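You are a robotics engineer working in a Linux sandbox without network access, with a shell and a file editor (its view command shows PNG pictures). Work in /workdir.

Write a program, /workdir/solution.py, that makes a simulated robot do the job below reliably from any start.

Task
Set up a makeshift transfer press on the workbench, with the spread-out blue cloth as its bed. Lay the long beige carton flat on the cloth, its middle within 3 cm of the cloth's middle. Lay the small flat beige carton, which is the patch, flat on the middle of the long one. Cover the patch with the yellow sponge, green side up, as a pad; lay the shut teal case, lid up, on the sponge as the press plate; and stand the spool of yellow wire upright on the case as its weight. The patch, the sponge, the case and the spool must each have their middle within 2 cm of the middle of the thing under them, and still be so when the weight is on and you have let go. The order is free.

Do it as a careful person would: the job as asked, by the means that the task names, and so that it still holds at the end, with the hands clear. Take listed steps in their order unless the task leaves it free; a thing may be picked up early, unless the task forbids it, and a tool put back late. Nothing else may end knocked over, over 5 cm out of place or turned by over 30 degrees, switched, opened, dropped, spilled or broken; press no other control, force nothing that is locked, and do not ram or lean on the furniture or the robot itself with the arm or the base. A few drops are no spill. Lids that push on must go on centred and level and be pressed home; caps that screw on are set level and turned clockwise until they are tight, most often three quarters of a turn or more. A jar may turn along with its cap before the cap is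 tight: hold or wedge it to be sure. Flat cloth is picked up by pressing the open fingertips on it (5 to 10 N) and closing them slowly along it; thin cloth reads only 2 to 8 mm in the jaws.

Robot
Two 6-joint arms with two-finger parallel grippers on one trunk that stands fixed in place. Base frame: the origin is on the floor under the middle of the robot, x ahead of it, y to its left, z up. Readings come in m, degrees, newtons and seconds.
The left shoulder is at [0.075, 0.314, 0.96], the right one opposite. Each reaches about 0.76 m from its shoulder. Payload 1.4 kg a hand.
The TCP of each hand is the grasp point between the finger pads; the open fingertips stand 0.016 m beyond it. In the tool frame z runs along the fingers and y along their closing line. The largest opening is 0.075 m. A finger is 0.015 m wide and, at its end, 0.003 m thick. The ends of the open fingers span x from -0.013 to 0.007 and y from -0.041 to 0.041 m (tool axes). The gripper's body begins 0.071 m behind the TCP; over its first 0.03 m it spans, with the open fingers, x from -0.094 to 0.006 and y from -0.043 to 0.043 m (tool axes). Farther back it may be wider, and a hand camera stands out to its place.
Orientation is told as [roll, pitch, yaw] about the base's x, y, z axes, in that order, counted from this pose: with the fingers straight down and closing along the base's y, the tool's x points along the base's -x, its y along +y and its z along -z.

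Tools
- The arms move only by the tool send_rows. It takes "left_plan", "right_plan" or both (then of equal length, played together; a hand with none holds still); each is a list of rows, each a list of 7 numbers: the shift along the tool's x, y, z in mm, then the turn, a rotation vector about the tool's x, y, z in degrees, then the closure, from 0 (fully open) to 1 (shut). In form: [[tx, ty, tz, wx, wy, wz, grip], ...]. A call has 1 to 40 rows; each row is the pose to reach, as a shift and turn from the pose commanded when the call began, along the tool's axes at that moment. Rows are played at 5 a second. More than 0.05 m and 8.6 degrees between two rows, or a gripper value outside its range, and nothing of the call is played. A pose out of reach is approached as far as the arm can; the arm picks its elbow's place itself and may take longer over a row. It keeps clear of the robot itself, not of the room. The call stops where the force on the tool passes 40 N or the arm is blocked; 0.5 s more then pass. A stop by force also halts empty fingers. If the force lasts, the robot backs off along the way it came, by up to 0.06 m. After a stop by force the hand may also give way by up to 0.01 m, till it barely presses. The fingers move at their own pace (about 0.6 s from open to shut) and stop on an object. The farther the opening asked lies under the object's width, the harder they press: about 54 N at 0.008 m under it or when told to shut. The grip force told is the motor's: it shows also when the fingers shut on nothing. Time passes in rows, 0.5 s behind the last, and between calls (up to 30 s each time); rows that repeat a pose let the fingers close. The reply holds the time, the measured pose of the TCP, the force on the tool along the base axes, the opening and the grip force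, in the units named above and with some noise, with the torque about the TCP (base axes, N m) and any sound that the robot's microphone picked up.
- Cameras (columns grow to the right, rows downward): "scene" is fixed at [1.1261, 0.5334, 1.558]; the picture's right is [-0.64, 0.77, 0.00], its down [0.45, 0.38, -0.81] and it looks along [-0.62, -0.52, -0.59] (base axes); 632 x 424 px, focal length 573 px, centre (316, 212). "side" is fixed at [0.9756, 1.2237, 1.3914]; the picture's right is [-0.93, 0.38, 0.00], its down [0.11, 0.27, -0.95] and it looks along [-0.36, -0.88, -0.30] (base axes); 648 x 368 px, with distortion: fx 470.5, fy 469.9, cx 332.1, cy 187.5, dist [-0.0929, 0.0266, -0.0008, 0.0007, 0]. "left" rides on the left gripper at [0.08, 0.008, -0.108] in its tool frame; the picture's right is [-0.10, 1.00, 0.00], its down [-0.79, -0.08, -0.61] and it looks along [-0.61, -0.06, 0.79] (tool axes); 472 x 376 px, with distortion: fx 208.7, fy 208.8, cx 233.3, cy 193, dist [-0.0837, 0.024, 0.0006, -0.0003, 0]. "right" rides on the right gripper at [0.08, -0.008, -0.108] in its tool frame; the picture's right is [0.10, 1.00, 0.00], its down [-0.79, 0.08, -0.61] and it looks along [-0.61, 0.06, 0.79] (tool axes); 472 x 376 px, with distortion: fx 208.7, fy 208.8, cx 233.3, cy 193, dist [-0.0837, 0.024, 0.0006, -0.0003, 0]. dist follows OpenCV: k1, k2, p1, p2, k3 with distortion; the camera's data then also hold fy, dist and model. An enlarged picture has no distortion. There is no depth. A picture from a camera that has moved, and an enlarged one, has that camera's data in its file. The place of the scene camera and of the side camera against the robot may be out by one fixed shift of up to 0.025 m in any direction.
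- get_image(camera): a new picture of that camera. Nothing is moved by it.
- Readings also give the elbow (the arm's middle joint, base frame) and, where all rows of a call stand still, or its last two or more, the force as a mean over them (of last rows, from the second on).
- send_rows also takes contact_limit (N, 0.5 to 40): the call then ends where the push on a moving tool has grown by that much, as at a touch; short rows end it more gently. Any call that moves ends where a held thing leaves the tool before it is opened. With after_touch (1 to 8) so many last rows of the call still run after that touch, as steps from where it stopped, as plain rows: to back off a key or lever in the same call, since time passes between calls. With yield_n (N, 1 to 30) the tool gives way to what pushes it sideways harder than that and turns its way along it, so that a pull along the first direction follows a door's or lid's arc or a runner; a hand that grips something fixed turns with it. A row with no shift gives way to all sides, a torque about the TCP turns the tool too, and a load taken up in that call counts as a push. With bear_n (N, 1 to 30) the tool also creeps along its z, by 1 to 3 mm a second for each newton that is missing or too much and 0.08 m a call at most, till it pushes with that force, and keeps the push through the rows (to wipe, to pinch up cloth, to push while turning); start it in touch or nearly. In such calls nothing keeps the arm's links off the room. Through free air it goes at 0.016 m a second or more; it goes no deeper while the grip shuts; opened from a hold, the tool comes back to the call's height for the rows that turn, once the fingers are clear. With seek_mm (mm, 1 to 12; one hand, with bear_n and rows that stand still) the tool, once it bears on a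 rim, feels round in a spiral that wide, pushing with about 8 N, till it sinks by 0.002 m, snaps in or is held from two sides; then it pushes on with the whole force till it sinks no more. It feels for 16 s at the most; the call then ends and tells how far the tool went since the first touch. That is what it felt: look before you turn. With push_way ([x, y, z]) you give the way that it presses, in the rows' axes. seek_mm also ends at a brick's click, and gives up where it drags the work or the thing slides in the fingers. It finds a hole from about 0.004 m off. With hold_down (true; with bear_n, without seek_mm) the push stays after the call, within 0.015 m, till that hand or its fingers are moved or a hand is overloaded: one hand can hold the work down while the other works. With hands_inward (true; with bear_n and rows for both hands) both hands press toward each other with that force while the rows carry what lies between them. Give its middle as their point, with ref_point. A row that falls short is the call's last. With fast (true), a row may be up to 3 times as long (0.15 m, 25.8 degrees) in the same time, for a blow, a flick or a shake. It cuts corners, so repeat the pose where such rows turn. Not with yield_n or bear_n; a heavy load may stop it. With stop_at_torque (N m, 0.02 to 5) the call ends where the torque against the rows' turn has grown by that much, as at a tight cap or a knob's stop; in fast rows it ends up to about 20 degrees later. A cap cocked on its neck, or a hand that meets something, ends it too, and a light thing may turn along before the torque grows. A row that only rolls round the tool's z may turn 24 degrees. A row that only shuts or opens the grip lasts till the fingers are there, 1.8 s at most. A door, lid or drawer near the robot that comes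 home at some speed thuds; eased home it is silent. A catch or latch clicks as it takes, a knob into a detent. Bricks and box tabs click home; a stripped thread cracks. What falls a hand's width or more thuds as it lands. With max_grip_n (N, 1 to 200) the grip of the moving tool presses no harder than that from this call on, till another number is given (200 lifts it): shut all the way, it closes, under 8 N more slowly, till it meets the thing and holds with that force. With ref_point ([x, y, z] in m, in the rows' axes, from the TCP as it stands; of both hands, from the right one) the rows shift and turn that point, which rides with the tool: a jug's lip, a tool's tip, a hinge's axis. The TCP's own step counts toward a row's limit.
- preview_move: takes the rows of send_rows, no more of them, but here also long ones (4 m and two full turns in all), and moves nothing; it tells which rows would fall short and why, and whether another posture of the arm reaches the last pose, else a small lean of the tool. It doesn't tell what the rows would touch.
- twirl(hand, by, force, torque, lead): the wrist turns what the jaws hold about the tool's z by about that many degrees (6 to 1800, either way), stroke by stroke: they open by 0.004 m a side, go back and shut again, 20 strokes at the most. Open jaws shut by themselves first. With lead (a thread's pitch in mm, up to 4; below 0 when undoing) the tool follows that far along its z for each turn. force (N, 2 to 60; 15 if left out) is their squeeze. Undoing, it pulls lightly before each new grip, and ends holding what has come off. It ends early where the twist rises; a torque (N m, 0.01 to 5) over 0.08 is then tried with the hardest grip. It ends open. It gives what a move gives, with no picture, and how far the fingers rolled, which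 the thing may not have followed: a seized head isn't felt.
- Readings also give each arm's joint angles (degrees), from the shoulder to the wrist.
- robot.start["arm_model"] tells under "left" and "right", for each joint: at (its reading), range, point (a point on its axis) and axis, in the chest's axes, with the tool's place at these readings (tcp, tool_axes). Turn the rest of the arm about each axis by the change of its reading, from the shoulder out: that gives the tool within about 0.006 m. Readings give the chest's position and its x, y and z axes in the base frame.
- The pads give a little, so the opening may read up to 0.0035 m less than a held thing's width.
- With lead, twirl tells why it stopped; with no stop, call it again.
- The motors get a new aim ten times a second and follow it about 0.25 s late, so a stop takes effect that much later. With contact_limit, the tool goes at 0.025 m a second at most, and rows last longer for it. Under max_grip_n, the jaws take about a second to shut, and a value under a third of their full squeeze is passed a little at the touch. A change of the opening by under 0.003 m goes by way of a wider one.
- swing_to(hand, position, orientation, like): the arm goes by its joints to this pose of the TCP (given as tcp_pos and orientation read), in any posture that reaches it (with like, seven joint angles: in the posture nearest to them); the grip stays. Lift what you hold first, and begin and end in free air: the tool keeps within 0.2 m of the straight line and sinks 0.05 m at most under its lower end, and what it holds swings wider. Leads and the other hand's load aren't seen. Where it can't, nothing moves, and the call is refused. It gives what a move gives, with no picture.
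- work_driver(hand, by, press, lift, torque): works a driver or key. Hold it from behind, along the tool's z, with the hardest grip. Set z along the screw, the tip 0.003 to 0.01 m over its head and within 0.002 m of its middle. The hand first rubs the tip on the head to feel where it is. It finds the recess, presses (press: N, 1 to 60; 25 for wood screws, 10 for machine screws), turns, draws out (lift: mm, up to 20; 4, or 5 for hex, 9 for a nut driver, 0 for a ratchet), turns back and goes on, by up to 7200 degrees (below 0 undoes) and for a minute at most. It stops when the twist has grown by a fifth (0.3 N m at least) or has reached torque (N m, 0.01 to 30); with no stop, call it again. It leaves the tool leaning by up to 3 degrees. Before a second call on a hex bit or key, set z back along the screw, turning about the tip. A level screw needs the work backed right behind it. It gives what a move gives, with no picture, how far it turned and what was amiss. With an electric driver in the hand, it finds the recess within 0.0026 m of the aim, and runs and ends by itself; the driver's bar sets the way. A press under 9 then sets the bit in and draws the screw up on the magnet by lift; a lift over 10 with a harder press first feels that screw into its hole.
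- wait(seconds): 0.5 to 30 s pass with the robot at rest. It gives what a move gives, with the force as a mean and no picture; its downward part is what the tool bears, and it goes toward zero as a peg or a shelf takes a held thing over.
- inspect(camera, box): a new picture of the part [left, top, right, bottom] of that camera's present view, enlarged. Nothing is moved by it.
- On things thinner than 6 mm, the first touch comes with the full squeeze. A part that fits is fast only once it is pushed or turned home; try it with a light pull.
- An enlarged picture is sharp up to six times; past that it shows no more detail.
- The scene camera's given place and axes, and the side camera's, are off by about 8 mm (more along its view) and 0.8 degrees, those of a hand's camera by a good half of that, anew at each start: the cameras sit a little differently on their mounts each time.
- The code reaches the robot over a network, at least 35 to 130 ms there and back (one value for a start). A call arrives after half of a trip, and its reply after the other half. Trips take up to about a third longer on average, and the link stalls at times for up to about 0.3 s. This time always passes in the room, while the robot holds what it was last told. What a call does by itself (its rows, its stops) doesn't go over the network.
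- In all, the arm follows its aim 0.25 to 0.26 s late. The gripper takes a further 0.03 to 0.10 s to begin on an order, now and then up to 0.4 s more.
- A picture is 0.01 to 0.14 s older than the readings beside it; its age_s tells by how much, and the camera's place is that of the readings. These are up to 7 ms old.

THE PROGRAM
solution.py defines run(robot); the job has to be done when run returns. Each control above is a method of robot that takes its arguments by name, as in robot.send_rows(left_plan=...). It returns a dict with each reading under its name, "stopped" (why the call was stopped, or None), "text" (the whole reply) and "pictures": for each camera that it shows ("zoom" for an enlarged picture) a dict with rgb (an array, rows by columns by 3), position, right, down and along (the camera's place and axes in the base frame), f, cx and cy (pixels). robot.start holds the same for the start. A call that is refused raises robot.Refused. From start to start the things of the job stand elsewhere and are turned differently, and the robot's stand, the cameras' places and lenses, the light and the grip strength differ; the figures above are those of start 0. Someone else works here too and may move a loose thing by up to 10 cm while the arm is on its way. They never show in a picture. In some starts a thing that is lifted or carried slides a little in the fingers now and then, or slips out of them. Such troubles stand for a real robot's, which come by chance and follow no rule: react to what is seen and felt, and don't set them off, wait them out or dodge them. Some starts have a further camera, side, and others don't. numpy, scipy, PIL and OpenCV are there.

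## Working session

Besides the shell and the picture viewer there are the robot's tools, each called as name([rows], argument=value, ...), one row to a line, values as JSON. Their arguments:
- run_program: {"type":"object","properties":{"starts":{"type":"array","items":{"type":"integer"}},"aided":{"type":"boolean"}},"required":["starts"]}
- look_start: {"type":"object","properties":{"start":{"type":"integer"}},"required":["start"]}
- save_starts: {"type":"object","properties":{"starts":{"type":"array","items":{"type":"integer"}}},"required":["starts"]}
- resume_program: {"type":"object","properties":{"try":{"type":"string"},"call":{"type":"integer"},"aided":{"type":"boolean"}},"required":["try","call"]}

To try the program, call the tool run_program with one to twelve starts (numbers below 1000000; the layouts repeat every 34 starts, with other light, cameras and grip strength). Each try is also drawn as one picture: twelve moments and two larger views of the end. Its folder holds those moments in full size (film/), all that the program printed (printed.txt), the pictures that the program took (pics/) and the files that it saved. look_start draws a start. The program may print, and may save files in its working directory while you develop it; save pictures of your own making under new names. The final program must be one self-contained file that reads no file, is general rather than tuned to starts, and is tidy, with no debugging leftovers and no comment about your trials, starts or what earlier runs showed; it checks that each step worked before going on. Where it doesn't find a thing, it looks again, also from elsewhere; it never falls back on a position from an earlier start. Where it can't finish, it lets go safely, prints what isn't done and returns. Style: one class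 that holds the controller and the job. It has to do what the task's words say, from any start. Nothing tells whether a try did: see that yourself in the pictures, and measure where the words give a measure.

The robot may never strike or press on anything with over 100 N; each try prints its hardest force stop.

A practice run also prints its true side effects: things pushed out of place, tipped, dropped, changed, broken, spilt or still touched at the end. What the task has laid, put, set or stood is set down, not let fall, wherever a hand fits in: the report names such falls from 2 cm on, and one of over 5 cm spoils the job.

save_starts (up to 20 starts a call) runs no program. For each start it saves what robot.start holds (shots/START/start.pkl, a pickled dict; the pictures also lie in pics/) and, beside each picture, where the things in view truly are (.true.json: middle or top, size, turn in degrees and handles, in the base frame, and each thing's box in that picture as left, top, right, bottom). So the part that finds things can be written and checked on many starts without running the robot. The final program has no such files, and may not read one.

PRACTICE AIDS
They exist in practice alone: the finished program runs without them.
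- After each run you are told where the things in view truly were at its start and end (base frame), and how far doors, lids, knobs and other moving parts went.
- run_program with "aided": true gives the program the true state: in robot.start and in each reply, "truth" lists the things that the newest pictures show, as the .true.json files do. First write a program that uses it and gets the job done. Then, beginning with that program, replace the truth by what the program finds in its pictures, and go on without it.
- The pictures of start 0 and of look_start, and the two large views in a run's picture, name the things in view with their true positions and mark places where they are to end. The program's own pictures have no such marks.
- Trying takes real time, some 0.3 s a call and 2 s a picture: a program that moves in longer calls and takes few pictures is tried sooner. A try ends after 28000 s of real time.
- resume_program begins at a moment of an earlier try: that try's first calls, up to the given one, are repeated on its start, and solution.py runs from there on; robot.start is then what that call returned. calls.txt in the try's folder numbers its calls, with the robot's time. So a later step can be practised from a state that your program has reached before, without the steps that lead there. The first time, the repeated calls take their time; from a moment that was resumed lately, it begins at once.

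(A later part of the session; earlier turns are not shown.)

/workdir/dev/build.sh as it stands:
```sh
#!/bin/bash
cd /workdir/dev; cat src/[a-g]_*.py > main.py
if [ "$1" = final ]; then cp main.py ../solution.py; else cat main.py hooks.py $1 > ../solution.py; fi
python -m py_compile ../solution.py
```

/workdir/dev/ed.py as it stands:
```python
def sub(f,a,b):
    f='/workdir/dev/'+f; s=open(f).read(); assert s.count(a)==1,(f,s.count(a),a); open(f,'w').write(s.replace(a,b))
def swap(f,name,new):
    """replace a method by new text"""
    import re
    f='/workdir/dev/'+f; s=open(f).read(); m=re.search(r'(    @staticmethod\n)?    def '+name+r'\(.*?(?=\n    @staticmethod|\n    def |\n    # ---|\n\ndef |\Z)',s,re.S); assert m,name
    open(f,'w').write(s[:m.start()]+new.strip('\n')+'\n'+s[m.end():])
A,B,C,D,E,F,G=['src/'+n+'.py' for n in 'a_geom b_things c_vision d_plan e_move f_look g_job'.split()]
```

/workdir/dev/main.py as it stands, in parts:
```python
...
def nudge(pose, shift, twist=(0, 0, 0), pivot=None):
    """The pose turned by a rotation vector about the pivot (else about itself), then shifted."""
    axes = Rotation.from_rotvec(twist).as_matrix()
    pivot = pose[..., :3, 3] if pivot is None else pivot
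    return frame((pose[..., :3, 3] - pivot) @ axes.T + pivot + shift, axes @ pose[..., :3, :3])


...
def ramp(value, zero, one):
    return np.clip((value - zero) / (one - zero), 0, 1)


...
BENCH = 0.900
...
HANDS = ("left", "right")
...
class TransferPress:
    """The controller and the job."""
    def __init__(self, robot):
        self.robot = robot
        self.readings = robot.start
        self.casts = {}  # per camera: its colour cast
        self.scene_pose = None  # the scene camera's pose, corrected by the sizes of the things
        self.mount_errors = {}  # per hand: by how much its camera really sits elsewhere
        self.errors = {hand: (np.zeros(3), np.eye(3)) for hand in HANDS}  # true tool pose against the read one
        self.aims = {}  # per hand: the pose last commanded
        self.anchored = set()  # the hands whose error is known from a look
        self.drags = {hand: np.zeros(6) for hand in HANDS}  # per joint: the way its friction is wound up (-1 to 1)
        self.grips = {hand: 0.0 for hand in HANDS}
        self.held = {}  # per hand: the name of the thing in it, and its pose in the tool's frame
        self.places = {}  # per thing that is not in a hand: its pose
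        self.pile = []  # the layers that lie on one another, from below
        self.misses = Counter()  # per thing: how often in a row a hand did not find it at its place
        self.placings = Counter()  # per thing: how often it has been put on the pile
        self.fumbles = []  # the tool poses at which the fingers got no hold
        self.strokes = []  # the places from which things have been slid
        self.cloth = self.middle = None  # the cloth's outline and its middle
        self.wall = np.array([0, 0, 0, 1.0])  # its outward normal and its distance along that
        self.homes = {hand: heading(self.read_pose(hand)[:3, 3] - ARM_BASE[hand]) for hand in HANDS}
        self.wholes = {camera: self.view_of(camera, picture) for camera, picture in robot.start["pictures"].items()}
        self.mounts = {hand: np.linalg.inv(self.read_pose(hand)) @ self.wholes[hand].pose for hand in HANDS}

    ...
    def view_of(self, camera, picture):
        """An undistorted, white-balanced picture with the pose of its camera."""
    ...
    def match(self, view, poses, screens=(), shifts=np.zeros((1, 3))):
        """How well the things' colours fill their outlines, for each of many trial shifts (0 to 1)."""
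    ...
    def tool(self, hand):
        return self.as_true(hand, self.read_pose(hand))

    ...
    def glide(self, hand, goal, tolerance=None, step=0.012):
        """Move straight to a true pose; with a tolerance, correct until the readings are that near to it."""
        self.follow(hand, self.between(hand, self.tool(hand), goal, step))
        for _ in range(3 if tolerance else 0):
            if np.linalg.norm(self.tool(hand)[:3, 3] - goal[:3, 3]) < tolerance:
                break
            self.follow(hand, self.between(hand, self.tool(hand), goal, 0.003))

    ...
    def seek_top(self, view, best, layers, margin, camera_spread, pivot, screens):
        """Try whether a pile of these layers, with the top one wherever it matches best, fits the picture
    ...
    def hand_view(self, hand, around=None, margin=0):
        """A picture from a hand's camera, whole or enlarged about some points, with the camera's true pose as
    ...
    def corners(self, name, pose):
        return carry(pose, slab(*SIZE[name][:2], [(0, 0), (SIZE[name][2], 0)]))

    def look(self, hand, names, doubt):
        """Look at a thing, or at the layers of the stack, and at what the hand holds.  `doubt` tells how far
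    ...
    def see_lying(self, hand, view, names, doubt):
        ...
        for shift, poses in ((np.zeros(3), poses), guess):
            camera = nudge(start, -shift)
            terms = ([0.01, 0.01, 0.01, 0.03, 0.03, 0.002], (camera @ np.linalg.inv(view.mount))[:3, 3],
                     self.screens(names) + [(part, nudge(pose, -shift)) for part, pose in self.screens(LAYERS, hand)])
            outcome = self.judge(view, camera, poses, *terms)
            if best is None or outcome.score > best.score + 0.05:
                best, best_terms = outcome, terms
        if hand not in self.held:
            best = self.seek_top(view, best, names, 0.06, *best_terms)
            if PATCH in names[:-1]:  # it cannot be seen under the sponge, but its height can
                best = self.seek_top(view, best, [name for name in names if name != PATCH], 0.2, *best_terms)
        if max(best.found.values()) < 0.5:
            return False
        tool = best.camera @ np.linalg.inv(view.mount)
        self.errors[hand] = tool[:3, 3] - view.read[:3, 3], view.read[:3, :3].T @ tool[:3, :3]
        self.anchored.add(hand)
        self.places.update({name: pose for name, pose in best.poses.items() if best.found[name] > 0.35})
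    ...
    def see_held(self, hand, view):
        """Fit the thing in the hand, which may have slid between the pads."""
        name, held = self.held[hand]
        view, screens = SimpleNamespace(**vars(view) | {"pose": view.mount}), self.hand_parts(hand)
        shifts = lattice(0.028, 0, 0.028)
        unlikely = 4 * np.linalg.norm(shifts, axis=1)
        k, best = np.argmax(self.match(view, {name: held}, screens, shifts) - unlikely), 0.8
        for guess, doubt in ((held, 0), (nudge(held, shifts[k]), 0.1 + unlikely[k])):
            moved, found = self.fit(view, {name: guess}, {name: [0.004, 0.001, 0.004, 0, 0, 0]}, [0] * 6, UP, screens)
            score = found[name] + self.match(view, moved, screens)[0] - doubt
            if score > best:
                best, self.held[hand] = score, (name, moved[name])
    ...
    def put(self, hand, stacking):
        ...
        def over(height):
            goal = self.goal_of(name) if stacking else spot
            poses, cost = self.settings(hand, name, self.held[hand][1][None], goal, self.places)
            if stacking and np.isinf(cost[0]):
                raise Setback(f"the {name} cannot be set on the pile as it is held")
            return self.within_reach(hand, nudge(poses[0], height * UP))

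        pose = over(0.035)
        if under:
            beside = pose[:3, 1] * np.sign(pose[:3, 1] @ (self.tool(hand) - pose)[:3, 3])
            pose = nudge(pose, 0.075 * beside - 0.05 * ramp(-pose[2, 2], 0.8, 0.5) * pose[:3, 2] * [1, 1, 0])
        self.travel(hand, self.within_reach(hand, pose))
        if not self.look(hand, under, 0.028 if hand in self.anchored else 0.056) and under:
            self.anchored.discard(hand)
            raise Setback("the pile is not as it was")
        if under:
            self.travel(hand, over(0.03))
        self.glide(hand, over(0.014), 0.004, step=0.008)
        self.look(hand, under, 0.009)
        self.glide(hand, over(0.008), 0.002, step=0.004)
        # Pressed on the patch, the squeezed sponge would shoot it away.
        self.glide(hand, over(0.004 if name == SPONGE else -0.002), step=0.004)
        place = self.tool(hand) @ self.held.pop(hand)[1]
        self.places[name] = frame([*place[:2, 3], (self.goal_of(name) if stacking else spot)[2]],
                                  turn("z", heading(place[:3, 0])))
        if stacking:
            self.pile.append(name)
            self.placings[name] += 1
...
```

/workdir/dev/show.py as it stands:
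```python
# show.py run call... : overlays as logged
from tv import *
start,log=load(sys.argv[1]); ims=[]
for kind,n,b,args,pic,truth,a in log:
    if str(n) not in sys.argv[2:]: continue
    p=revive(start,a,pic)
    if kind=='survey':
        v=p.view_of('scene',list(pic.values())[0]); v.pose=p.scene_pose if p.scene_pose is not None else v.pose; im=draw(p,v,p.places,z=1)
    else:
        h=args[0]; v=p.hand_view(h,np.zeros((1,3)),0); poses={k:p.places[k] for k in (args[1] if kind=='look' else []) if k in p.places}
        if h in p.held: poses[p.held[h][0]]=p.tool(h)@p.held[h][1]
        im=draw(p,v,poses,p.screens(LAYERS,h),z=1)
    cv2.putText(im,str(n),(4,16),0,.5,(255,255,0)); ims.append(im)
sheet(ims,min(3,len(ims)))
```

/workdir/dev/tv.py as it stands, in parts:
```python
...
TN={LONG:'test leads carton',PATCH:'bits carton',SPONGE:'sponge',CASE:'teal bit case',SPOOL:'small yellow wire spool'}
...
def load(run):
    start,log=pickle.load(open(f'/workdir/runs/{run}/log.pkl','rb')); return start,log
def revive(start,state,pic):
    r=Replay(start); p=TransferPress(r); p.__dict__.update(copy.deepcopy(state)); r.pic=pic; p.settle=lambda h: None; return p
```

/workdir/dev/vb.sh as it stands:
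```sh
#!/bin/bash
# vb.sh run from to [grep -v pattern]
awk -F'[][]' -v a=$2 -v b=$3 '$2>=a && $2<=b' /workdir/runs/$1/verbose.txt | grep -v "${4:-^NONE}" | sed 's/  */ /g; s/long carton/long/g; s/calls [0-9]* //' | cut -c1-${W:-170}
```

```bash
cd /workdir/dev; cat > th.py <<'E'
# replay held fits: score of each guess, and error against truth along the held direction
from tv import *
np.set_printoptions(precision=1)
_f=TransferPress.fit; R=[]
def f(p,view,poses,*a,**k):
    r=_f(p,view,poses,*a,**k)
    if np.allclose(view.pose,view.mount,atol=1e-4):
        n=list(poses)[0]; R.append((poses[n][:3,3]*1000,r[0][n][:3,3]*1000,round(float(r[1][n]),2),round(float(p.match(view,r[0],a[3])[0]),2)))
    return r
TransferPress.fit=f
for run in sorted(sum((glob.glob('/workdir/runs/'+a+'*') for a in sys.argv[1:]),[])):
    start,log=pickle.load(open(run+'/log.pkl','rb'))
    for kind,n,b,args,pic,truth,a in log:
        if kind!='look' or not truth or not b['held']: continue
        p=revive(start,b,pic); h,names=args[:2]; R.clear(); name=b['held'][h][0]
        view=p.hand_view(h,p.corners(name,p.tool(h)@p.held[h][1]),20); p.see_held(h,view)
        q=revive(start,a,pic); e=None
        if names:
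            c=lambda k: np.array(truth[TN[k]]['centre'])
            e=((q.tool(h)@p.held[h][1])[:2,3]-q.places[names[0]][:2,3]-(c(name)-c(names[0]))[:2])*1000
        d=np.linalg.norm(p.held[h][1]-b['held'][h][1])*1000
        if (e is not None and np.linalg.norm(e)>5) or d>5 or max(r[2]+r[3] for r in R)<1.1: print(run[-11:],n,name[:5],'err',e,f'moved {d:.0f}',' | '.join(f'{r[0]}->{r[1]} f{r[2]} m{r[3]}' for r in R))
E
python th.py 030 032 | sed 's/  */ /g; s/\[ /[/g' | cut -c1-200
```

```text
030_start34 113 spool err None moved 1 [16.7 -0. 21.8]->[15.7 0.3 22.3] f0.57 m0.48 | [16.7 0. 17.8]->[15.9 0.3 21.7] f0.56 m0.5
030_start34 140 spong err [0.9 -2. ] moved 5 [8.4 0. 27.1]->[7. 0.1 28.9] f0.45 m0.32 | [4.4 0. 27.1]->[3.5 -0. 25. ] f0.86 m0.76
030_start34 194 spool err [2.1 1.8] moved 3 [17.8 -0. 23.8]->[17.2 0.2 26.6] f0.57 m0.49 | [17.8 0. 19.8]->[17. 0.2 25.9] f0.54 m0.49
030_start44 33 patch err None moved 7 [7.4 0. 16.6]->[13.4 -0.5 13.8] f0.77 m0.52 | [11.4 0. 20.6]->[13.1 -0.5 14.7] f0.7 m0.53
030_start44 74 long err None moved 12 [-7.8 -0. 39.7]->[-11.2 -0.6 51.6] f0.75 m0.75 | [-7.8 0. 47.7]->[-11.4 -0.7 52.1] f0.74 m0.74
030_start44 173 case err [1.6 -2.7] moved 6 [12.1 -0. 18.5]->[16.7 -0.5 22.6] f0.73 m0.67 | [16.1 0. 30.5]->[16.4 -0.6 23.5] f0.73 m0.63
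030_start50 53 patch err [5.1 -3.2] moved 1 [8.2 -0. 18. ]->[7. -0.2 18.7] f1.0 m0.76 | [4.2 0. 22. ]->[6.3 -0.3 20. ] f0.98 m0.75
030_start52 81 patch err [5.2 2.2] moved 2 [11.5 -0. 16. ]->[12.7 0.3 14.8] f0.74 m0.65 | [11.5 0. 20. ]->[12.2 0.3 15.7] f0.71 m0.65
030_start52 173 spool err [-1.1 0.8] moved 5 [17.4 0. 21.4]->[21. 0.4 25.5] f0.74 m0.71 | [21.4 0. 17.4]->[21.2 0.4 25.1] f0.72 m0.71
030_start60 33 long err None moved 5 [-13.5 -0. 62.3]->[-18.7 0. 63.9] f0.72 m0.68 | [-21.5 0. 70.3]->[-19.2 -0. 64.7] f0.73 m0.69
030_start60 71 patch err [-2.2 -0.8] moved 6 [10.9 -0. 17.6]->[6.2 0.4 21.2] f0.75 m0.65 | [6.9 0. 21.6]->[5.2 0.5 22.9] f0.75 m0.7
030_start62 168 spool err [-5.1 -1. ] moved 3 [15.9 -0. 20.7]->[18.5 0.1 22.2] f0.72 m0.66 | [19.9 0. 20.7]->[18.6 0.1 22.1] f0.72 m0.66
030_start88 33 long err None moved 6 [-22.4 -0. 56.3]->[-27.8 1.2 54.5] f0.61 m0.6 | [-26.4 0. 56.3]->[-27.9 1.2 54.7] f0.63 m0.6
032_start17 60 patch err [6.6 -3. ] moved 1 [8.6 0. 18.1]->[9.7 0.1 17.2] f0.89 m0.61 | [16.6 0. 2.1]->[15. -0.1 9.4] f0.78 m0.57
032_start23 57 patch err [6.3 -4.1] moved 3 [12.2 -0. 17.3]->[11.8 0.3 14.6] f0.58 m0.38 | [12.2 0. 17.3]->[11.8 0.3 14.6] f0.58 m0.38
032_start23 62 patch err [6.2 -5.7] moved 2 [11.8 0.3 14.6]->[12.8 0.3 12.8] f0.78 m0.51 | [11.8 0.3 18.6]->[11.6 0.5 14.9] f0.79 m0.46
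032_start24 29 long err None moved 5 [-8.5 0. 39.5]->[-11.3 -0.6 35.3] f0.63 m0.53 | [-8.5 0. 35.5]->[-11.2 -0.6 34.9] f0.62 m0.55
032_start24 33 long err None moved 3 [-11.3 -0.6 35.3]->[-13. -0.5 32.8] f0.62 m0.44 | [-11.3 -0.6 35.3]->[-13. -0.5 32.8] f0.62 m0.44
032_start31 91 spong err [-7.5 -4. ] moved 2 [9.1 -0. 21.3]->[10.5 -0. 23.1] f0.92 m0.98 | [9.1 0. 25.3]->[10.5 -0.1 23.2] f0.92 m0.98
032_start31 121 case err [17.8 -11.4] moved 17 [10.7 -0. 18. ]->[9.5 -0.4 16.5] f0.7 m0.68 | [6.7 0. 26. ]->[1.9 2.4 32.6] f0.79 m0.85
032_start31 125 case err [16.7 -10.8] moved 1 [1.9 2.4 32.6]->[1.6 3.2 33.8] f0.78 m0.85 | [1.9 2.4 32.6]->[1.6 3.2 33.8] f0.78 m0.85
032_start31 153 case err [4.6 -4.1] moved 1 [11. -0. 19.9]->[11.6 -0. 19.4] f0.99 m0.74 | [11. -0. 19.9]->[11.6 -0. 19.4] f0.99 m0.74
032_start31 177 spool err [-7.6 -0.6] moved 1 [22.3 -0. 24.8]->[21.9 0.1 24.6] f0.71 m0.74 | [22.3 0. 20.8]->[21.8 0.1 24.5] f0.65 m0.73
032_start49 202 spool err [-1.2 -0.7] moved 5 [17.1 -0. 23.7]->[21.8 0.2 26.4] f0.62 m0.74 | [21.1 0. 27.7]->[21.8 0.2 26.5] f0.63 m0.74
032_start50 32 long err None moved 6 [5.7 -0. 18. ]->[8.8 -0.1 23.2] f1.0 m0.92 | [9.7 0. 22. ]->[8.8 -0.1 23.3] f1.0 m0.92
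032_start50 57 patch err [5.4 -4.1] moved 1 [7.6 -0. 17.9]->[8. -0.2 18. ] f0.98 m0.75 | [7.6 0. 17.9]->[8. -0.2 18. ] f0.98 m0.75
/032_start6 130 case err [-0.5 0.5] moved 24 [11.3 0. 18.7]->[11.5 -0.3 20.6] f0.35 m0.16 | [31.3 0. 30.7]->[28.7 -0.4 34.6] f0.84 m0.79
/032_start6 157 spool err [-8.2 -16.9] moved 1 [15. 0. 23.1]->[16. 0.5 23.9] f0.67 m0.67 | [15. 0. 19.1]->[16.2 0.5 23.4] f0.65 m0.69
```

```bash
cd /workdir/dev; W=140 ./vb.sh 032_start6 152 172 "glide\|travel\|patch \["; python show.py 032_start6 130 157 161
```

```text
[153] grip right (1.0, 35) 0.0551 33.4
[154] == put ['right', True] clock 241.0 real 482
[157] look right True err [ -9.4 -33.5 -2.7] [ 0.9 5.4 -0.6] {'long': 0.07, 'patch': 0.0, 'sponge': 0.18, 'case': 0.6}
[157] long [475.7 -76.3 906. ] y-42 t0.0 TRUE [479. -67. 913.] y138 t0
[157] sponge [478.2 -78.3 934.4] y32 t0.9 TRUE [481. -68. 949.] y90 tNone
[157] case [473. -83.7 966. ] y-46 t1.4 TRUE [479. -71. 973.] y138 t0
[157] held spool 0.65 [16. 0.5 23.9] [ 499.5 -120.2 1033.9] y29 t2.0 TRUE [ 511. -94. 1046.] y22 t0
[161] look right True err [ -1.2 -19. -11.2] [ 1.3 4.2 -1.1] {'long': 0.97, 'patch': 0.0, 'sponge': 0.88, 'case': 0.62}
[161] long [476.1 -76. 906. ] y-42 t0.0 TRUE [479. -67. 913.] y138 t0
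[161] sponge [477. -79. 934.5] y31 t0.1 TRUE [481. -68. 949.] y90 tNone
[161] case [477.9 -81.7 965.2] y-46 t0.8 TRUE [479. -71. 973.] y138 t0
[161] held spool 0.8 [15.7 0.5 23.3] [ 482.3 -62.9 1001.2] y28 t1.4 TRUE [ 485. -52. 1020.] y22 t2
[165] grip right (0.0,) 0.0752 0.1
[168] look right True err [ -0.8 -16.7 -10.4] [ 1.1 3.5 -0.9] {'long': 1.0, 'patch': 0.0, 'sponge': 0.37, 'case': 0.45, 'spool': 0.68}
[168] long [476.8 -76.3 906. ] y-44 t0.0 TRUE [479. -67. 913.] y138 t0
[168] sponge [477.1 -79.1 933.9] y31 t0.0 TRUE [481. -69. 948.] y90 tNone
[168] case [477.3 -81.6 965.2] y-45 t0.2 TRUE [478. -72. 972.] y138 t0
[168] spool [475.5 -76.2 992.7] y25 t0.2 TRUE [ 478. -66. 1010.] y22 t0
[171] survey [469. -78.8] [0.474, -0.069, 0.903] ['long', 'patch', 'sponge', 'case', 'spool']
[171] long [475.9 -76.5 906. ] y-42 t0.0 TRUE [479. -67. 913.] y138 t0
[171] sponge [478. -78.4 933.9] y32 t0.9 TRUE [481. -69. 948.] y90 tNone
[171] case [475.4 -82.7 966.3] y-41 t0.2 TRUE [478. -72. 972.] y138 t0
[171] spool [475.6 -76.4 992.5] y24 t0.5 TRUE [ 478. -66. 1010.] y22 t0
[171] real 542
```

View /workdir/dev/v.png

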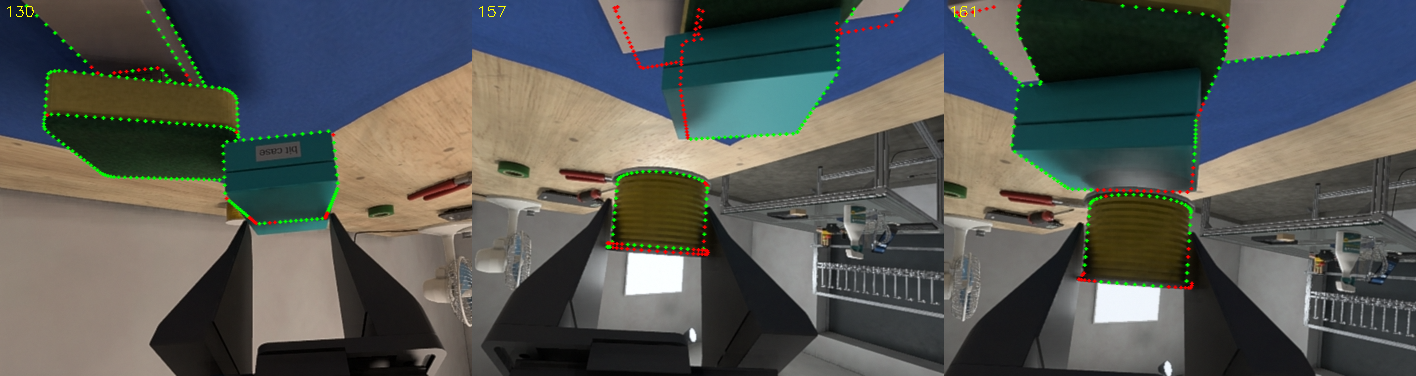

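```bash
cd /workdir/dev; python - <<'E'
from ed import *
sub(F,'''        k, best = np.argmax(self.match(view, {name: held}, screens, shifts) - unlikely), 0.8
''','''        k, best = np.argmax(self.match(view, {name: held}, screens, shifts) - unlikely), 0.75
''')
sub(F,'''            score = found[name] + self.match(view, moved, screens)[0] - doubt
''','''            off_centre = abs(moved[name][1, 3])
            score = found[name] + self.match(view, moved, screens)[0] - doubt - 100 * off_centre
''')
sub(G,'''            pose = nudge(pose, 0.075 * beside - 0.05 * ramp(-pose[2, 2], 0.8, 0.5) * pose[:3, 2] * [1, 1, 0])
''','''            back = 0.75 * (pose[2, 3] - BENCH) * ramp(-pose[2, 2], 0.8, 0.5)  # to have all of the pile in sight
            pose = nudge(pose, 0.075 * beside - back * pose[:3, 2] * [1, 1, 0])
''')
sub(G,'''        self.glide(hand, over(0.014), 0.004, step=0.008)
        self.look(hand, under, 0.009)
''','''        for _ in range(3):
            self.glide(hand, over(0.014), 0.004, step=0.008)
            self.look(hand, under, 0.012)
            if np.linalg.norm((over(0.014) - self.tool(hand))[:3, 3]) < 0.009:
                break
''')
E
./build.sh; python t14.py 032 | sed 's/  */ /g; s/\[ /[/g' | cut -c1-180
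```

```text
032_start11 88 ['patch'] True 0s Hsponge new[5. 1.] old[5. 1.]
032_start11 140 ['case'] True 0s Hspool new[4. -1.] old[4. -1.]
032_start17 60 ['long carton'] True 1s Hpatch new[7. -3.] old[7. -3.]
032_start23 57 ['long carton'] True 1s Hpatch new[6. -4.] old[6. -4.]
032_start23 62 ['long carton'] True 0s Hpatch new[6. -6.] old[6. -6.]
032_start24 53 ['patch'] False 0s 
032_start24 83 ['patch'] True 0s top [(2, 1.57), (2, 1.57), (2, 1.63)]
032_start27 21 ['patch'] False 0s 
032_start31 91 ['patch'] True 0s patch new[-4. 3.] old[-4. 3.] Hsponge new[-7. -4.] old[-7. -4.]
032_start31 98 ['patch'] False 0s patch new[-4. 3.] old[-4. 3.]
032_start31 106 ['sponge'] True 0s patch new[-4. 3.] old[-4. 3.]
032_start31 121 ['sponge'] True 0s patch new[-4. 3.] old[-4. 3.] Hcase new[3. -2.] old[18. -11.]
032_start31 125 ['sponge'] True 0s patch new[-4. 3.] old[-4. 3.] Hcase new[17. -11.] old[17. -11.]
032_start31 132 ['case'] True 0s top [(4, 1.39), (4, 1.55), (4, 1.76), (3, 0.98)]
032_start31 138 ['case'] True 0s patch new[-5. 2.] old[-5. 2.]
032_start31 142 ['case'] True 1s patch new[-5. 3.] old[-5. 3.]
032_start31 149 ['sponge'] True 0s patch new[-4. 3.] old[-4. 3.]
032_start31 153 ['sponge'] True 0s patch new[-4. 3.] old[-4. 3.] sponge new[4. -3.] old[4. -3.] Hcase new[5. -4.] old[5. -4.]
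032_start31 159 ['case'] True 0s sponge new[4. -3.] old[4. -3.] case new[4. -4.] old[4. -4.]
032_start31 177 ['case'] True 0s patch new[-6. 5.] old[-6. 5.] Hspool new[-8. -1.] old[-8. -1.]
032_start31 181 ['case'] True 0s patch new[-6. 5.] old[-6. 5.]
032_start31 189 ['spool'] True 0s patch new[-6. 4.] old[-6. 4.]
032_start33 72 ['patch'] True 0s top [(2, 1.52), (2, 1.57), (2, 1.61)]
032_start33 96 ['patch'] True 1s top [(2, 1.42), (2, 1.48), (2, 1.66)]
032_start49 169 ['sponge'] True 0s Hcase new[5. -1.] old[4. -2.]
032_start50 57 ['long carton'] True 1s Hpatch new[5. -4.] old[5. -4.]
/032_start6 67 ['patch'] True 0s top [(2, 1.6), (2, 1.6), (2, 1.64)]
/032_start6 101 ['patch'] True 0s Hsponge new[-4. -2.] old[-4. -2.]
/032_start6 157 ['case'] True 0s Hspool new[-8. -17.] old[-8. -17.]
385 [[1.1, 1.1], [4.1, 4.0], [7.7, 8.4]]
no-patch margins [-0.01, -0.02, -0.05, -0.07, -0.1, -0.11, -0.11, -0.12, -0.16, -0.16, -0.16, -0.18, -0.23, -0.25, -0.29, -0.32, -0.35, -0.38, -0.39, -0.42, -0.44, -0.44, -0.45, -0
```

```bash
cd /workdir/dev; python show.py 032_start23 57 62 69; cp v.png v2.png; python show.py 032_start33 66 72 96; python - <<'E'
import cv2,numpy as np
a,b=cv2.imread('v2.png'),cv2.imread('v.png'); w=min(a.shape[1],b.shape[1]); cv2.imwrite('v.png',np.vstack([a[:,:w],b[:,:w]]))
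E
```

```text
(no output)
```

View /workdir/dev/v.png

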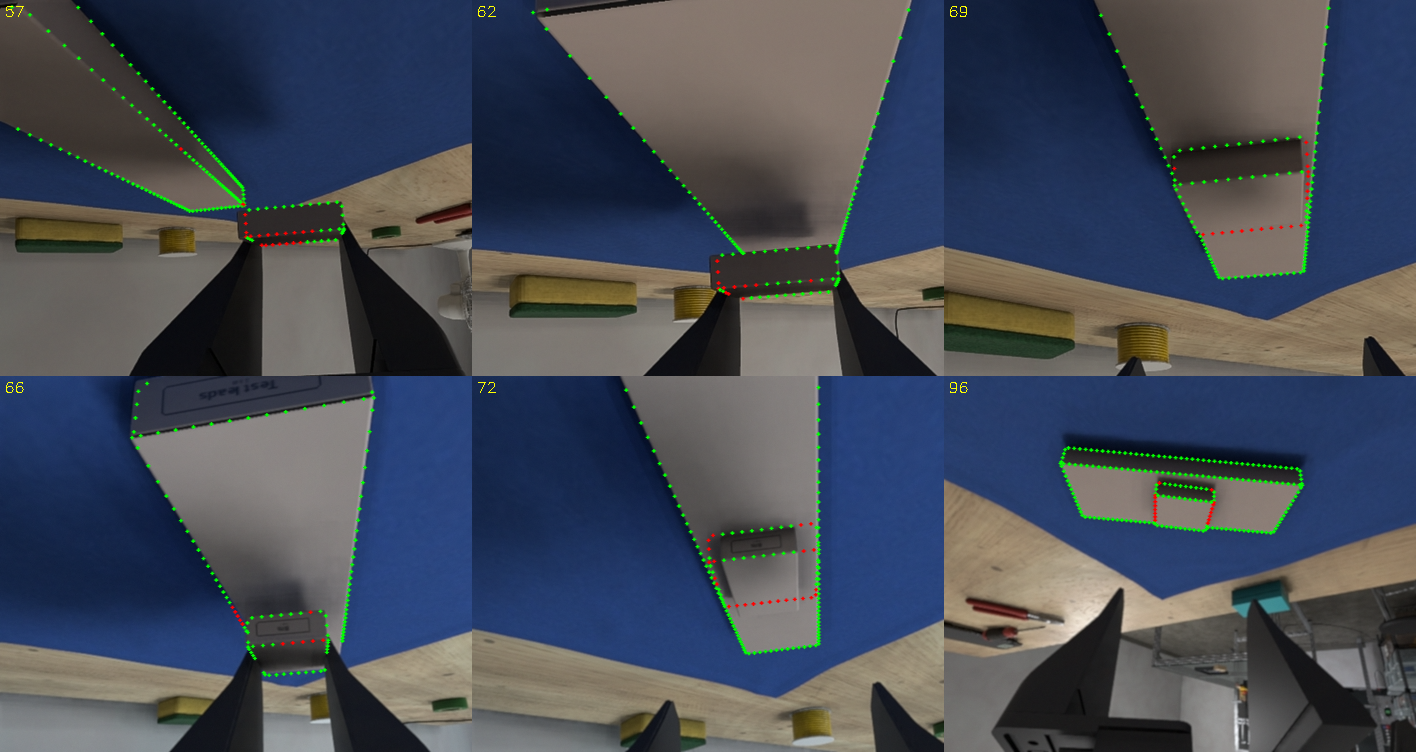

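```bash
cd /workdir/dev; python - <<'E'
from ed import *
sub(F,"best = self.seek_top(view, best, names, 0.06, *best_terms)","best = self.seek_top(view, best, names, 0.1, *best_terms)")
sub(B,'''{camera: self.view_of(camera, picture) for camera, picture in robot.start["pictures"].items()}''','''{camera: self.view_of(camera, robot.start["pictures"][camera]) for camera in ("scene", *HANDS)}''')
E
./build.sh; awk 'length>120 {print FILENAME":"FNR": "length}' src/*.py; python -m pyflakes main.py 2>&1 | head
```

```text
src/b_things.py:60: 122
src/d_plan.py:111: 124
src/f_look.py:12: 122
src/f_look.py:43: 122
src/f_look.py:130: 121
python3.13: No module named pyflakes
```

run_program(starts=[201,202,203,204,205,206,207,208,209,210,211,212], aided=true)

```text
start 201: the program ran to its end; ended at 290 s after 185 calls; force stops 0; side effects: none; picture: runs/033_start201/film.png
truly, at the start (base frame, m): test leads carton middle [0.735, 0.156, 0.908], turned 90.0 degrees; microfibre cloth middle [0.474, -0.069, 0.903], its own corners [[0.654, -0.224, 0.903], [0.627, 0.099, 0.904], [0.305, 0.079, 0.903], [0.331, -0.243, 0.905]], 100% lying open; bits carton middle [0.5, 0.131, 0.906], turned -86.0 degrees; sponge middle [0.504, -0.364, 0.916]; teal bit case middle [0.416, 0.155, 0.908], turned 90.0 degrees; small yellow wire spool middle [0.725, -0.258, 0.92], turned -58.0 degrees; bit case lid middle [0.416, 0.155, 0.921], turned 90.0 degrees
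truly, at the end (base frame, m): test leads carton middle [0.475, -0.055, 0.913], turned 54.0 degrees; microfibre cloth middle [0.477, -0.056, 0.903], its own corners [[0.654, -0.211, 0.903], [0.63, 0.112, 0.904], [0.312, 0.092, 0.903], [0.335, -0.231, 0.906]], 100% lying open; bits carton middle [0.473, -0.055, 0.927], turned -144.0 degrees; sponge middle [0.472, -0.054, 0.949]; teal bit case middle [0.473, -0.055, 0.972], turned 51.0 degrees; small yellow wire spool middle [0.472, -0.056, 1.01], turned -32.0 degrees; bit case lid middle [0.473, -0.055, 0.985], turned 51.0 degrees
truly, parts that move: right steel bench drawer slides from 0 (shut) to 415 (open) mm: 0 at the start, 0 to 0 on the way, 0 at the end
The press is set up.

start 202: the program ran to its end; ended at 296 s after 181 calls; force stops 0; side effects: none; picture: runs/033_start202/film.png
truly, at the start (base frame, m): test leads carton middle [0.666, 0.16, 0.908], turned 90.0 degrees; microfibre cloth middle [0.474, -0.069, 0.903], its own corners [[0.654, -0.224, 0.903], [0.627, 0.099, 0.904], [0.305, 0.079, 0.903], [0.331, -0.243, 0.905]], 100% lying open; bits carton middle [0.526, 0.143, 0.906], turned -80.0 degrees; sponge middle [0.361, -0.336, 0.916]; teal bit case middle [0.389, 0.155, 0.908], turned 90.0 degrees; small yellow wire spool middle [0.694, -0.262, 0.92], turned 159.0 degrees; bit case lid middle [0.389, 0.155, 0.921], turned 90.0 degrees; right steel bench drawer middle [0.721, 0.016, 0.778], slid to 0.0 (shut 0.0, open 0.415)
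truly, at the end (base frame, m): test leads carton middle [0.478, -0.072, 0.913], turned 52.0 degrees; microfibre cloth middle [0.474, -0.069, 0.903], its own corners [[0.654, -0.224, 0.903], [0.627, 0.099, 0.904], [0.305, 0.079, 0.903], [0.331, -0.243, 0.905]], 100% lying open; bits carton middle [0.479, -0.073, 0.927], turned -129.0 degrees; sponge middle [0.481, -0.072, 0.948]; teal bit case middle [0.48, -0.077, 0.972], turned 51.0 degrees; small yellow wire spool middle [0.481, -0.071, 1.01], turned 178.0 degrees; bit case lid middle [0.48, -0.077, 0.985], turned 51.0 degrees
truly, parts that move: right steel bench drawer slides from 0 (shut) to 415 (open) mm: 0 at the start, 0 to 0 on the way, 0 at the end
Looking again: the long carton slipped out of the fingers
The press is set up.

start 203: the program ran to its end; ended at 300 s after 179 calls; force stops 0; side effects: none; picture: runs/033_start203/film.png
truly, at the start (base frame, m): test leads carton middle [0.732, 0.135, 0.908], turned 90.0 degrees; microfibre cloth middle [0.474, -0.069, 0.903], its own corners [[0.654, -0.224, 0.903], [0.627, 0.099, 0.904], [0.305, 0.079, 0.903], [0.331, -0.243, 0.905]], 100% lying open; bits carton middle [0.564, 0.131, 0.906], turned 52.0 degrees; sponge middle [0.609, -0.389, 0.916]; teal bit case middle [0.486, 0.155, 0.908], turned 90.0 degrees; small yellow wire spool middle [0.75, -0.253, 0.92], turned 157.0 degrees; bit case lid middle [0.486, 0.155, 0.921], turned 90.0 degrees; right steel bench drawer middle [0.721, 0.016, 0.778], slid to 0.0 (shut 0.0, open 0.415)
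truly, at the end (base frame, m): test leads carton middle [0.478, -0.063, 0.913], turned 52.0 degrees; microfibre cloth middle [0.474, -0.069, 0.903], its own corners [[0.654, -0.224, 0.903], [0.627, 0.099, 0.904], [0.305, 0.079, 0.903], [0.331, -0.243, 0.905]], 100% lying open; bits carton middle [0.476, -0.062, 0.927], turned 48.0 degrees; sponge middle [0.475, -0.061, 0.948]; teal bit case middle [0.476, -0.063, 0.972], turned 48.0 degrees; small yellow wire spool middle [0.475, -0.061, 1.01], turned -174.0 degrees; bit case lid middle [0.476, -0.063, 0.985], turned 48.0 degrees
truly, parts that move: right steel bench drawer slides from 0 (shut) to 415 (open) mm: 0 at the start, 0 to 0 on the way, 0 at the end
The press is set up.

start 204: the program ran to its end; ended at 306 s after 178 calls; force stops 0; side effects: none; picture: runs/033_start204/film.png
truly, at the start (base frame, m): test leads carton middle [0.544, 0.354, 0.908], turned 135.0 degrees; microfibre cloth middle [0.526, 0.004, 0.903], its own corners [[0.762, 0.021, 0.903], [0.515, 0.231, 0.904], [0.301, -0.011, 0.903], [0.547, -0.22, 0.905]], 100% lying open; bits carton middle [0.378, 0.233, 0.906], turned 50.0 degrees; sponge middle [0.788, -0.185, 0.916]; teal bit case middle [0.327, 0.122, 0.908], turned 135.0 degrees; small yellow wire spool middle [0.672, -0.164, 0.92], turned -128.0 degrees; bit case lid middle [0.327, 0.122, 0.921], turned 135.0 degrees
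truly, at the end (base frame, m): test leads carton middle [0.539, 0.012, 0.913], turned 57.0 degrees; microfibre cloth middle [0.529, 0.002, 0.903], its own corners [[0.765, 0.018, 0.903], [0.519, 0.228, 0.904], [0.304, -0.01, 0.903], [0.549, -0.222, 0.905]], 100% lying open; bits carton middle [0.544, 0.008, 0.927], turned 58.0 degrees; sponge middle [0.54, 0.012, 0.948]; teal bit case middle [0.546, 0.009, 0.972], turned 125.0 degrees; small yellow wire spool middle [0.54, 0.007, 1.01], turned -106.0 degrees; bit case lid middle [0.545, 0.009, 0.985], turned 125.0 degrees
truly, parts that move: right steel bench drawer slides from 0 (shut) to 415 (open) mm: 0 at the start, 0 to 0 on the way, 0 at the end
The press is set up.

start 205: the program ran to its end; ended at 287 s after 176 calls; force stops 0; side effects: none; picture: runs/033_start205/film.png
truly, at the start (base frame, m): test leads carton middle [0.741, 0.067, 0.908], turned 90.0 degrees; microfibre cloth middle [0.474, -0.069, 0.903], its own corners [[0.654, -0.224, 0.903], [0.627, 0.099, 0.904], [0.305, 0.079, 0.903], [0.331, -0.243, 0.905]], 100% lying open; bits carton middle [0.556, 0.14, 0.906], turned -70.0 degrees; sponge middle [0.481, -0.404, 0.916]; teal bit case middle [0.445, 0.155, 0.908], turned 90.0 degrees; small yellow wire spool middle [0.73, -0.289, 0.92], turned -61.0 degrees; bit case lid middle [0.445, 0.155, 0.921], turned 90.0 degrees; right steel bench drawer middle [0.721, 0.016, 0.778], slid to 0.0 (shut 0.0, open 0.415)
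truly, at the end (base frame, m): test leads carton middle [0.478, -0.066, 0.913], turned 53.0 degrees; microfibre cloth middle [0.474, -0.069, 0.903], its own corners [[0.654, -0.224, 0.903], [0.627, 0.099, 0.904], [0.305, 0.079, 0.903], [0.331, -0.243, 0.905]], 100% lying open; bits carton middle [0.477, -0.065, 0.927], turned -129.0 degrees; sponge middle [0.478, -0.064, 0.948]; teal bit case middle [0.477, -0.066, 0.972], turned 50.0 degrees; small yellow wire spool middle [0.476, -0.065, 1.01], turned -36.0 degrees; bit case lid middle [0.477, -0.066, 0.985], turned 50.0 degrees
truly, parts that move: right steel bench drawer slides from 0 (shut) to 415 (open) mm: 0 at the start, 0 to 0 on the way, 0 at the end
The press is set up.

start 206: the program ran to its end; ended at 373 s after 229 calls; force stops 0; side effects: none; picture: runs/033_start206/film.png
truly, at the start (base frame, m): test leads carton middle [0.685, 0.03, 0.908], turned 90.0 degrees; microfibre cloth middle [0.474, -0.169, 0.903], its own corners [[0.654, -0.324, 0.903], [0.627, -0.001, 0.904], [0.305, -0.021, 0.903], [0.331, -0.343, 0.905]], 100% lying open; bits carton middle [0.559, 0.043, 0.906], turned 20.0 degrees; sponge middle [0.405, -0.496, 0.916]; teal bit case middle [0.463, 0.055, 0.908], turned 90.0 degrees; small yellow wire spool middle [0.717, -0.323, 0.92], turned 107.0 degrees; bit case lid middle [0.463, 0.055, 0.921], turned 90.0 degrees
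truly, at the end (base frame, m): test leads carton middle [0.466, -0.161, 0.913], turned 64.0 degrees; microfibre cloth middle [0.473, -0.169, 0.903], its own corners [[0.654, -0.322, 0.903], [0.624, 0.0, 0.904], [0.304, -0.023, 0.903], [0.331, -0.343, 0.905]], 100% lying open; bits carton middle [0.467, -0.162, 0.927], turned 18.0 degrees; sponge middle [0.468, -0.161, 0.948]; teal bit case middle [0.468, -0.162, 0.972], turned 43.0 degrees; small yellow wire spool middle [0.467, -0.163, 1.01], turned 132.0 degrees; bit case lid middle [0.468, -0.162, 0.985], turned 43.0 degrees
truly, parts that move: right steel bench drawer slides from 0 (shut) to 415 (open) mm: 0 at the start, 0 to 0 on the way, 0 at the end
Looking again: the long carton slipped out of the fingers
Looking again: the right arm was stopped
The press is set up.

start 207: the program ran to its end; ended at 318 s after 199 calls; force stops 0; side effects: none; picture: runs/033_start207/film.png
truly, at the start (base frame, m): test leads carton middle [0.698, 0.131, 0.908], turned 90.0 degrees; microfibre cloth middle [0.474, -0.069, 0.903], its own corners [[0.654, -0.224, 0.903], [0.627, 0.099, 0.904], [0.305, 0.079, 0.903], [0.331, -0.243, 0.905]], 100% lying open; bits carton middle [0.546, 0.199, 0.906], turned 96.0 degrees; sponge middle [0.418, -0.368, 0.916]; teal bit case middle [0.423, 0.155, 0.908], turned 90.0 degrees; small yellow wire spool middle [0.701, -0.38, 0.92], turned -52.0 degrees; bit case lid middle [0.423, 0.155, 0.921], turned 90.0 degrees; right steel bench drawer middle [0.721, 0.016, 0.778], slid to 0.0 (shut 0.0, open 0.415)
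truly, at the end (base frame, m): test leads carton middle [0.471, -0.067, 0.913], turned 51.0 degrees; microfibre cloth middle [0.474, -0.069, 0.903], its own corners [[0.654, -0.224, 0.903], [0.627, 0.099, 0.904], [0.305, 0.079, 0.903], [0.331, -0.243, 0.905]], 100% lying open; bits carton middle [0.47, -0.065, 0.927], turned 50.0 degrees; sponge middle [0.469, -0.065, 0.948]; teal bit case middle [0.468, -0.067, 0.972], turned 50.0 degrees; small yellow wire spool middle [0.47, -0.063, 1.01], turned 2.0 degrees; bit case lid middle [0.468, -0.067, 0.985], turned 50.0 degrees
truly, parts that move: right steel bench drawer slides from 0 (shut) to 415 (open) mm: 0 at the start, 0 to 0 on the way, 0 at the end
The press is set up.

start 208: the program ran to its end; ended at 296 s after 180 calls; force stops 0; side effects: none; picture: runs/033_start208/film.png
truly, at the start (base frame, m): test leads carton middle [0.609, 0.317, 0.908], turned 135.0 degrees; microfibre cloth middle [0.526, -0.067, 0.903], its own corners [[0.762, -0.049, 0.903], [0.515, 0.16, 0.904], [0.301, -0.082, 0.903], [0.547, -0.291, 0.905]], 100% lying open; bits carton middle [0.443, 0.201, 0.906], turned -168.0 degrees; sponge middle [0.676, -0.315, 0.916]; teal bit case middle [0.349, 0.073, 0.908], turned 135.0 degrees; small yellow wire spool middle [0.806, -0.133, 0.92], turned 143.0 degrees; bit case lid middle [0.349, 0.073, 0.921], turned 135.0 degrees; right steel bench drawer middle [0.64, 0.167, 0.778], slid to 0.0 (shut 0.0, open 0.415); pliers middle [0.771, 0.295, 0.908], turned 165.0 degrees
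truly, at the end (base frame, m): test leads carton middle [0.528, -0.073, 0.913], turned 48.0 degrees; microfibre cloth middle [0.526, -0.067, 0.903], its own corners [[0.762, -0.05, 0.903], [0.515, 0.16, 0.904], [0.301, -0.082, 0.903], [0.547, -0.291, 0.905]], 100% lying open; bits carton middle [0.53, -0.072, 0.927], turned 138.0 degrees; sponge middle [0.53, -0.072, 0.949]; teal bit case middle [0.532, -0.071, 0.972], turned 116.0 degrees; small yellow wire spool middle [0.528, -0.07, 1.01], turned 147.0 degrees; bit case lid middle [0.532, -0.071, 0.985], turned 116.0 degrees
truly, parts that move: right steel bench drawer slides from 0 (shut) to 415 (open) mm: 0 at the start, 0 to 0 on the way, 0 at the end; parts scale tare button slides from 0 (shut) to 2 (open) mm: -0 at the start, -0 to -0 on the way, -0 at the end
The press is set up.

start 209: the program ran to its end; ended at 313 s after 188 calls; force stops 0; side effects: none; picture: runs/033_start209/film.png
truly, at the start (base frame, m): test leads carton middle [0.83, 0.187, 0.908], turned 90.0 degrees; microfibre cloth middle [0.574, -0.069, 0.903], its own corners [[0.754, -0.224, 0.903], [0.727, 0.099, 0.904], [0.405, 0.079, 0.903], [0.431, -0.243, 0.905]], 100% lying open; bits carton middle [0.646, 0.122, 0.906], turned -90.0 degrees; sponge middle [0.559, -0.344, 0.916]; teal bit case middle [0.572, 0.155, 0.908], turned 90.0 degrees; small yellow wire spool middle [0.75, -0.33, 0.92], turned 97.0 degrees; bit case lid middle [0.572, 0.155, 0.921], turned 90.0 degrees
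truly, at the end (base frame, m): test leads carton middle [0.575, -0.067, 0.913], turned 60.0 degrees; microfibre cloth middle [0.574, -0.069, 0.903], its own corners [[0.754, -0.223, 0.903], [0.727, 0.1, 0.904], [0.405, 0.079, 0.903], [0.431, -0.243, 0.905]], 100% lying open; bits carton middle [0.572, -0.067, 0.927], turned -124.0 degrees; sponge middle [0.574, -0.065, 0.948]; teal bit case middle [0.575, -0.068, 0.972], turned 56.0 degrees; small yellow wire spool middle [0.573, -0.066, 1.01], turned 114.0 degrees; bit case lid middle [0.575, -0.068, 0.985], turned 56.0 degrees
truly, parts that move: right steel bench drawer slides from 0 (shut) to 415 (open) mm: 0 at the start, 0 to 0 on the way, 0 at the end
The press is set up.

start 210: the program ran to its end; ended at 254 s after 157 calls; force stops 0; side effects: none; picture: runs/033_start210/film.png
truly, at the start (base frame, m): test leads carton middle [0.708, 0.165, 0.908], turned 90.0 degrees; microfibre cloth middle [0.474, -0.069, 0.903], its own corners [[0.654, -0.224, 0.903], [0.627, 0.099, 0.904], [0.305, 0.079, 0.903], [0.331, -0.243, 0.905]], 100% lying open; bits carton middle [0.692, 0.084, 0.906], turned 98.0 degrees; sponge middle [0.568, -0.377, 0.916]; teal bit case middle [0.49, 0.155, 0.908], turned 90.0 degrees; small yellow wire spool middle [0.706, -0.321, 0.92], turned -97.0 degrees; bit case lid middle [0.49, 0.155, 0.921], turned 90.0 degrees
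truly, at the end (base frame, m): test leads carton middle [0.475, -0.069, 0.913], turned 48.0 degrees; microfibre cloth middle [0.474, -0.069, 0.903], its own corners [[0.654, -0.224, 0.903], [0.627, 0.099, 0.904], [0.305, 0.079, 0.903], [0.331, -0.243, 0.905]], 100% lying open; bits carton middle [0.474, -0.068, 0.927], turned 49.0 degrees; sponge middle [0.478, -0.071, 0.948]; teal bit case middle [0.479, -0.072, 0.972], turned 48.0 degrees; small yellow wire spool middle [0.481, -0.069, 1.01], turned -58.0 degrees; bit case lid middle [0.479, -0.072, 0.985], turned 48.0 degrees
truly, parts that move: right steel bench drawer slides from 0 (shut) to 415 (open) mm: 0 at the start, 0 to 0 on the way, 0 at the end
The press is set up.

start 211: the program ran to its end; ended at 278 s after 169 calls; force stops 0; side effects: none; picture: runs/033_start211/film.png
truly, at the start (base frame, m): test leads carton middle [0.667, 0.19, 0.908], turned 90.0 degrees; microfibre cloth middle [0.524, -0.069, 0.903], its own corners [[0.704, -0.224, 0.903], [0.677, 0.099, 0.904], [0.355, 0.079, 0.903], [0.381, -0.243, 0.905]], 100% lying open; bits carton middle [0.5, 0.195, 0.906], turned 152.0 degrees; sponge middle [0.576, -0.392, 0.916]; teal bit case middle [0.427, 0.155, 0.908], turned 90.0 degrees; small yellow wire spool middle [0.649, -0.3, 0.92], turned -113.0 degrees; bit case lid middle [0.427, 0.155, 0.921], turned 90.0 degrees
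truly, at the end (base frame, m): test leads carton middle [0.522, -0.068, 0.913], turned 54.0 degrees; microfibre cloth middle [0.524, -0.069, 0.903], its own corners [[0.704, -0.224, 0.903], [0.677, 0.099, 0.904], [0.355, 0.079, 0.903], [0.381, -0.243, 0.905]], 100% lying open; bits carton middle [0.523, -0.072, 0.927], turned 143.0 degrees; sponge middle [0.524, -0.068, 0.948]; teal bit case middle [0.521, -0.071, 0.972], turned 54.0 degrees; small yellow wire spool middle [0.525, -0.07, 1.01], turned -79.0 degrees; bit case lid middle [0.521, -0.071, 0.985], turned 54.0 degrees
truly, parts that move: right steel bench drawer slides from 0 (shut) to 415 (open) mm: 0 at the start, 0 to 0 on the way, 0 at the end
The press is set up.

start 212: the program ran to its end; ended at 263 s after 169 calls; force stops 0; side effects: none; picture: runs/033_start212/film.png
truly, at the start (base frame, m): test leads carton middle [0.671, 0.162, 0.908], turned 90.0 degrees; microfibre cloth middle [0.474, -0.069, 0.903], its own corners [[0.654, -0.224, 0.903], [0.627, 0.099, 0.904], [0.305, 0.079, 0.903], [0.331, -0.243, 0.905]], 100% lying open; bits carton middle [0.511, 0.136, 0.906], turned -115.0 degrees; sponge middle [0.445, -0.386, 0.916]; teal bit case middle [0.419, 0.155, 0.908], turned 90.0 degrees; small yellow wire spool middle [0.575, -0.285, 0.92], turned -149.0 degrees; bit case lid middle [0.419, 0.155, 0.921], turned 90.0 degrees
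truly, at the end (base frame, m): test leads carton middle [0.459, -0.067, 0.913], turned 45.0 degrees; microfibre cloth middle [0.469, -0.072, 0.903], its own corners [[0.647, -0.222, 0.903], [0.623, 0.092, 0.904], [0.306, 0.079, 0.903], [0.327, -0.243, 0.905]], 99% lying open; bits carton middle [0.459, -0.068, 0.927], turned -132.0 degrees; sponge middle [0.461, -0.065, 0.948]; teal bit case middle [0.457, -0.067, 0.972], turned 48.0 degrees; small yellow wire spool middle [0.461, -0.066, 1.01], turned -121.0 degrees; bit case lid middle [0.457, -0.067, 0.985], turned 48.0 degrees
truly, parts that move: right steel bench drawer slides from 0 (shut) to 415 (open) mm: 0 at the start, 0 to 0 on the way, 0 at the end
The press is set up.
```

```bash
cd /workdir/dev; cat > tc.py <<'E'
# when does the cloth move?
from tv import *
np.set_printoptions(precision=0)
for run in sorted(sum((glob.glob('/workdir/runs/'+a+'*') for a in sys.argv[1:]),[])):
    start,log=pickle.load(open(run+'/log.pkl','rb')); last=None
    for kind,n,b,args,pic,truth,a in log:
        if not truth or 'microfibre cloth' not in truth: continue
        c=np.array(truth['microfibre cloth']['corners'])[:,:2]*1000
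        if last is not None and abs(c-last[1]).max()>1.5: print(run[-12:],last[0],'->',n,kind,args[1][-1:] if kind=='look' else '',[v[0] for v in a['held'].values()],(c-last[1]).mean(0))
        last=n,c
E
python tc.py 030 032 033; grep -n '!!' ../runs/033_start206/verbose.txt | cut -c1-330
```

```text
/030_start10 105 -> 111 look ['long carton'] ['patch'] [ 0. -0.]
/030_start34 32 -> 38 look ['long carton'] [] [ 2. -1.]
/030_start44 194 -> 201 survey  [] [-1.  1.]
/030_start44 207 -> 217 look ['case'] ['spool'] [ 1. -0.]
/030_start54 36 -> 42 look ['case'] [] [1. 0.]
/032_start24 33 -> 42 look ['long carton'] [] [ 2. -2.]
/032_start31 47 -> 54 look ['long carton'] ['patch'] [1. 1.]
033_start201 48 -> 58 look ['long carton'] ['patch'] [ 4. 13.]
033_start204 34 -> 40 look ['long carton'] [] [ 3. -2.]
033_start206 31 -> 38 look ['case'] [] [-0.  0.]
033_start206 182 -> 188 look ['sponge'] ['case'] [-0.  0.]
033_start212 33 -> 42 look ['long carton'] [] [-4. -1.]
62:[56]    !! send_rows stopped in row 10 (left hand): the held thing left the tool; the commanded pose is now the measured one ['clock: 86.2', "left joints allow a turn about the tool's z of: [130.0, -100.0]", 'stopped in row 10 (left hand): the held thing left the tool; the commanded pose is now the measured one']
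69:[61]    !! send_rows None ['clock: 97.8', 'right hand out of reach, approached as far as the arm can: row 2 (row 2: joint 4 at its end (1 is at the shoulder); short by 0.012 m and 3.0 degrees)', "right joints allow a turn about the tool's z of: [60.0, -80.0]"]
```

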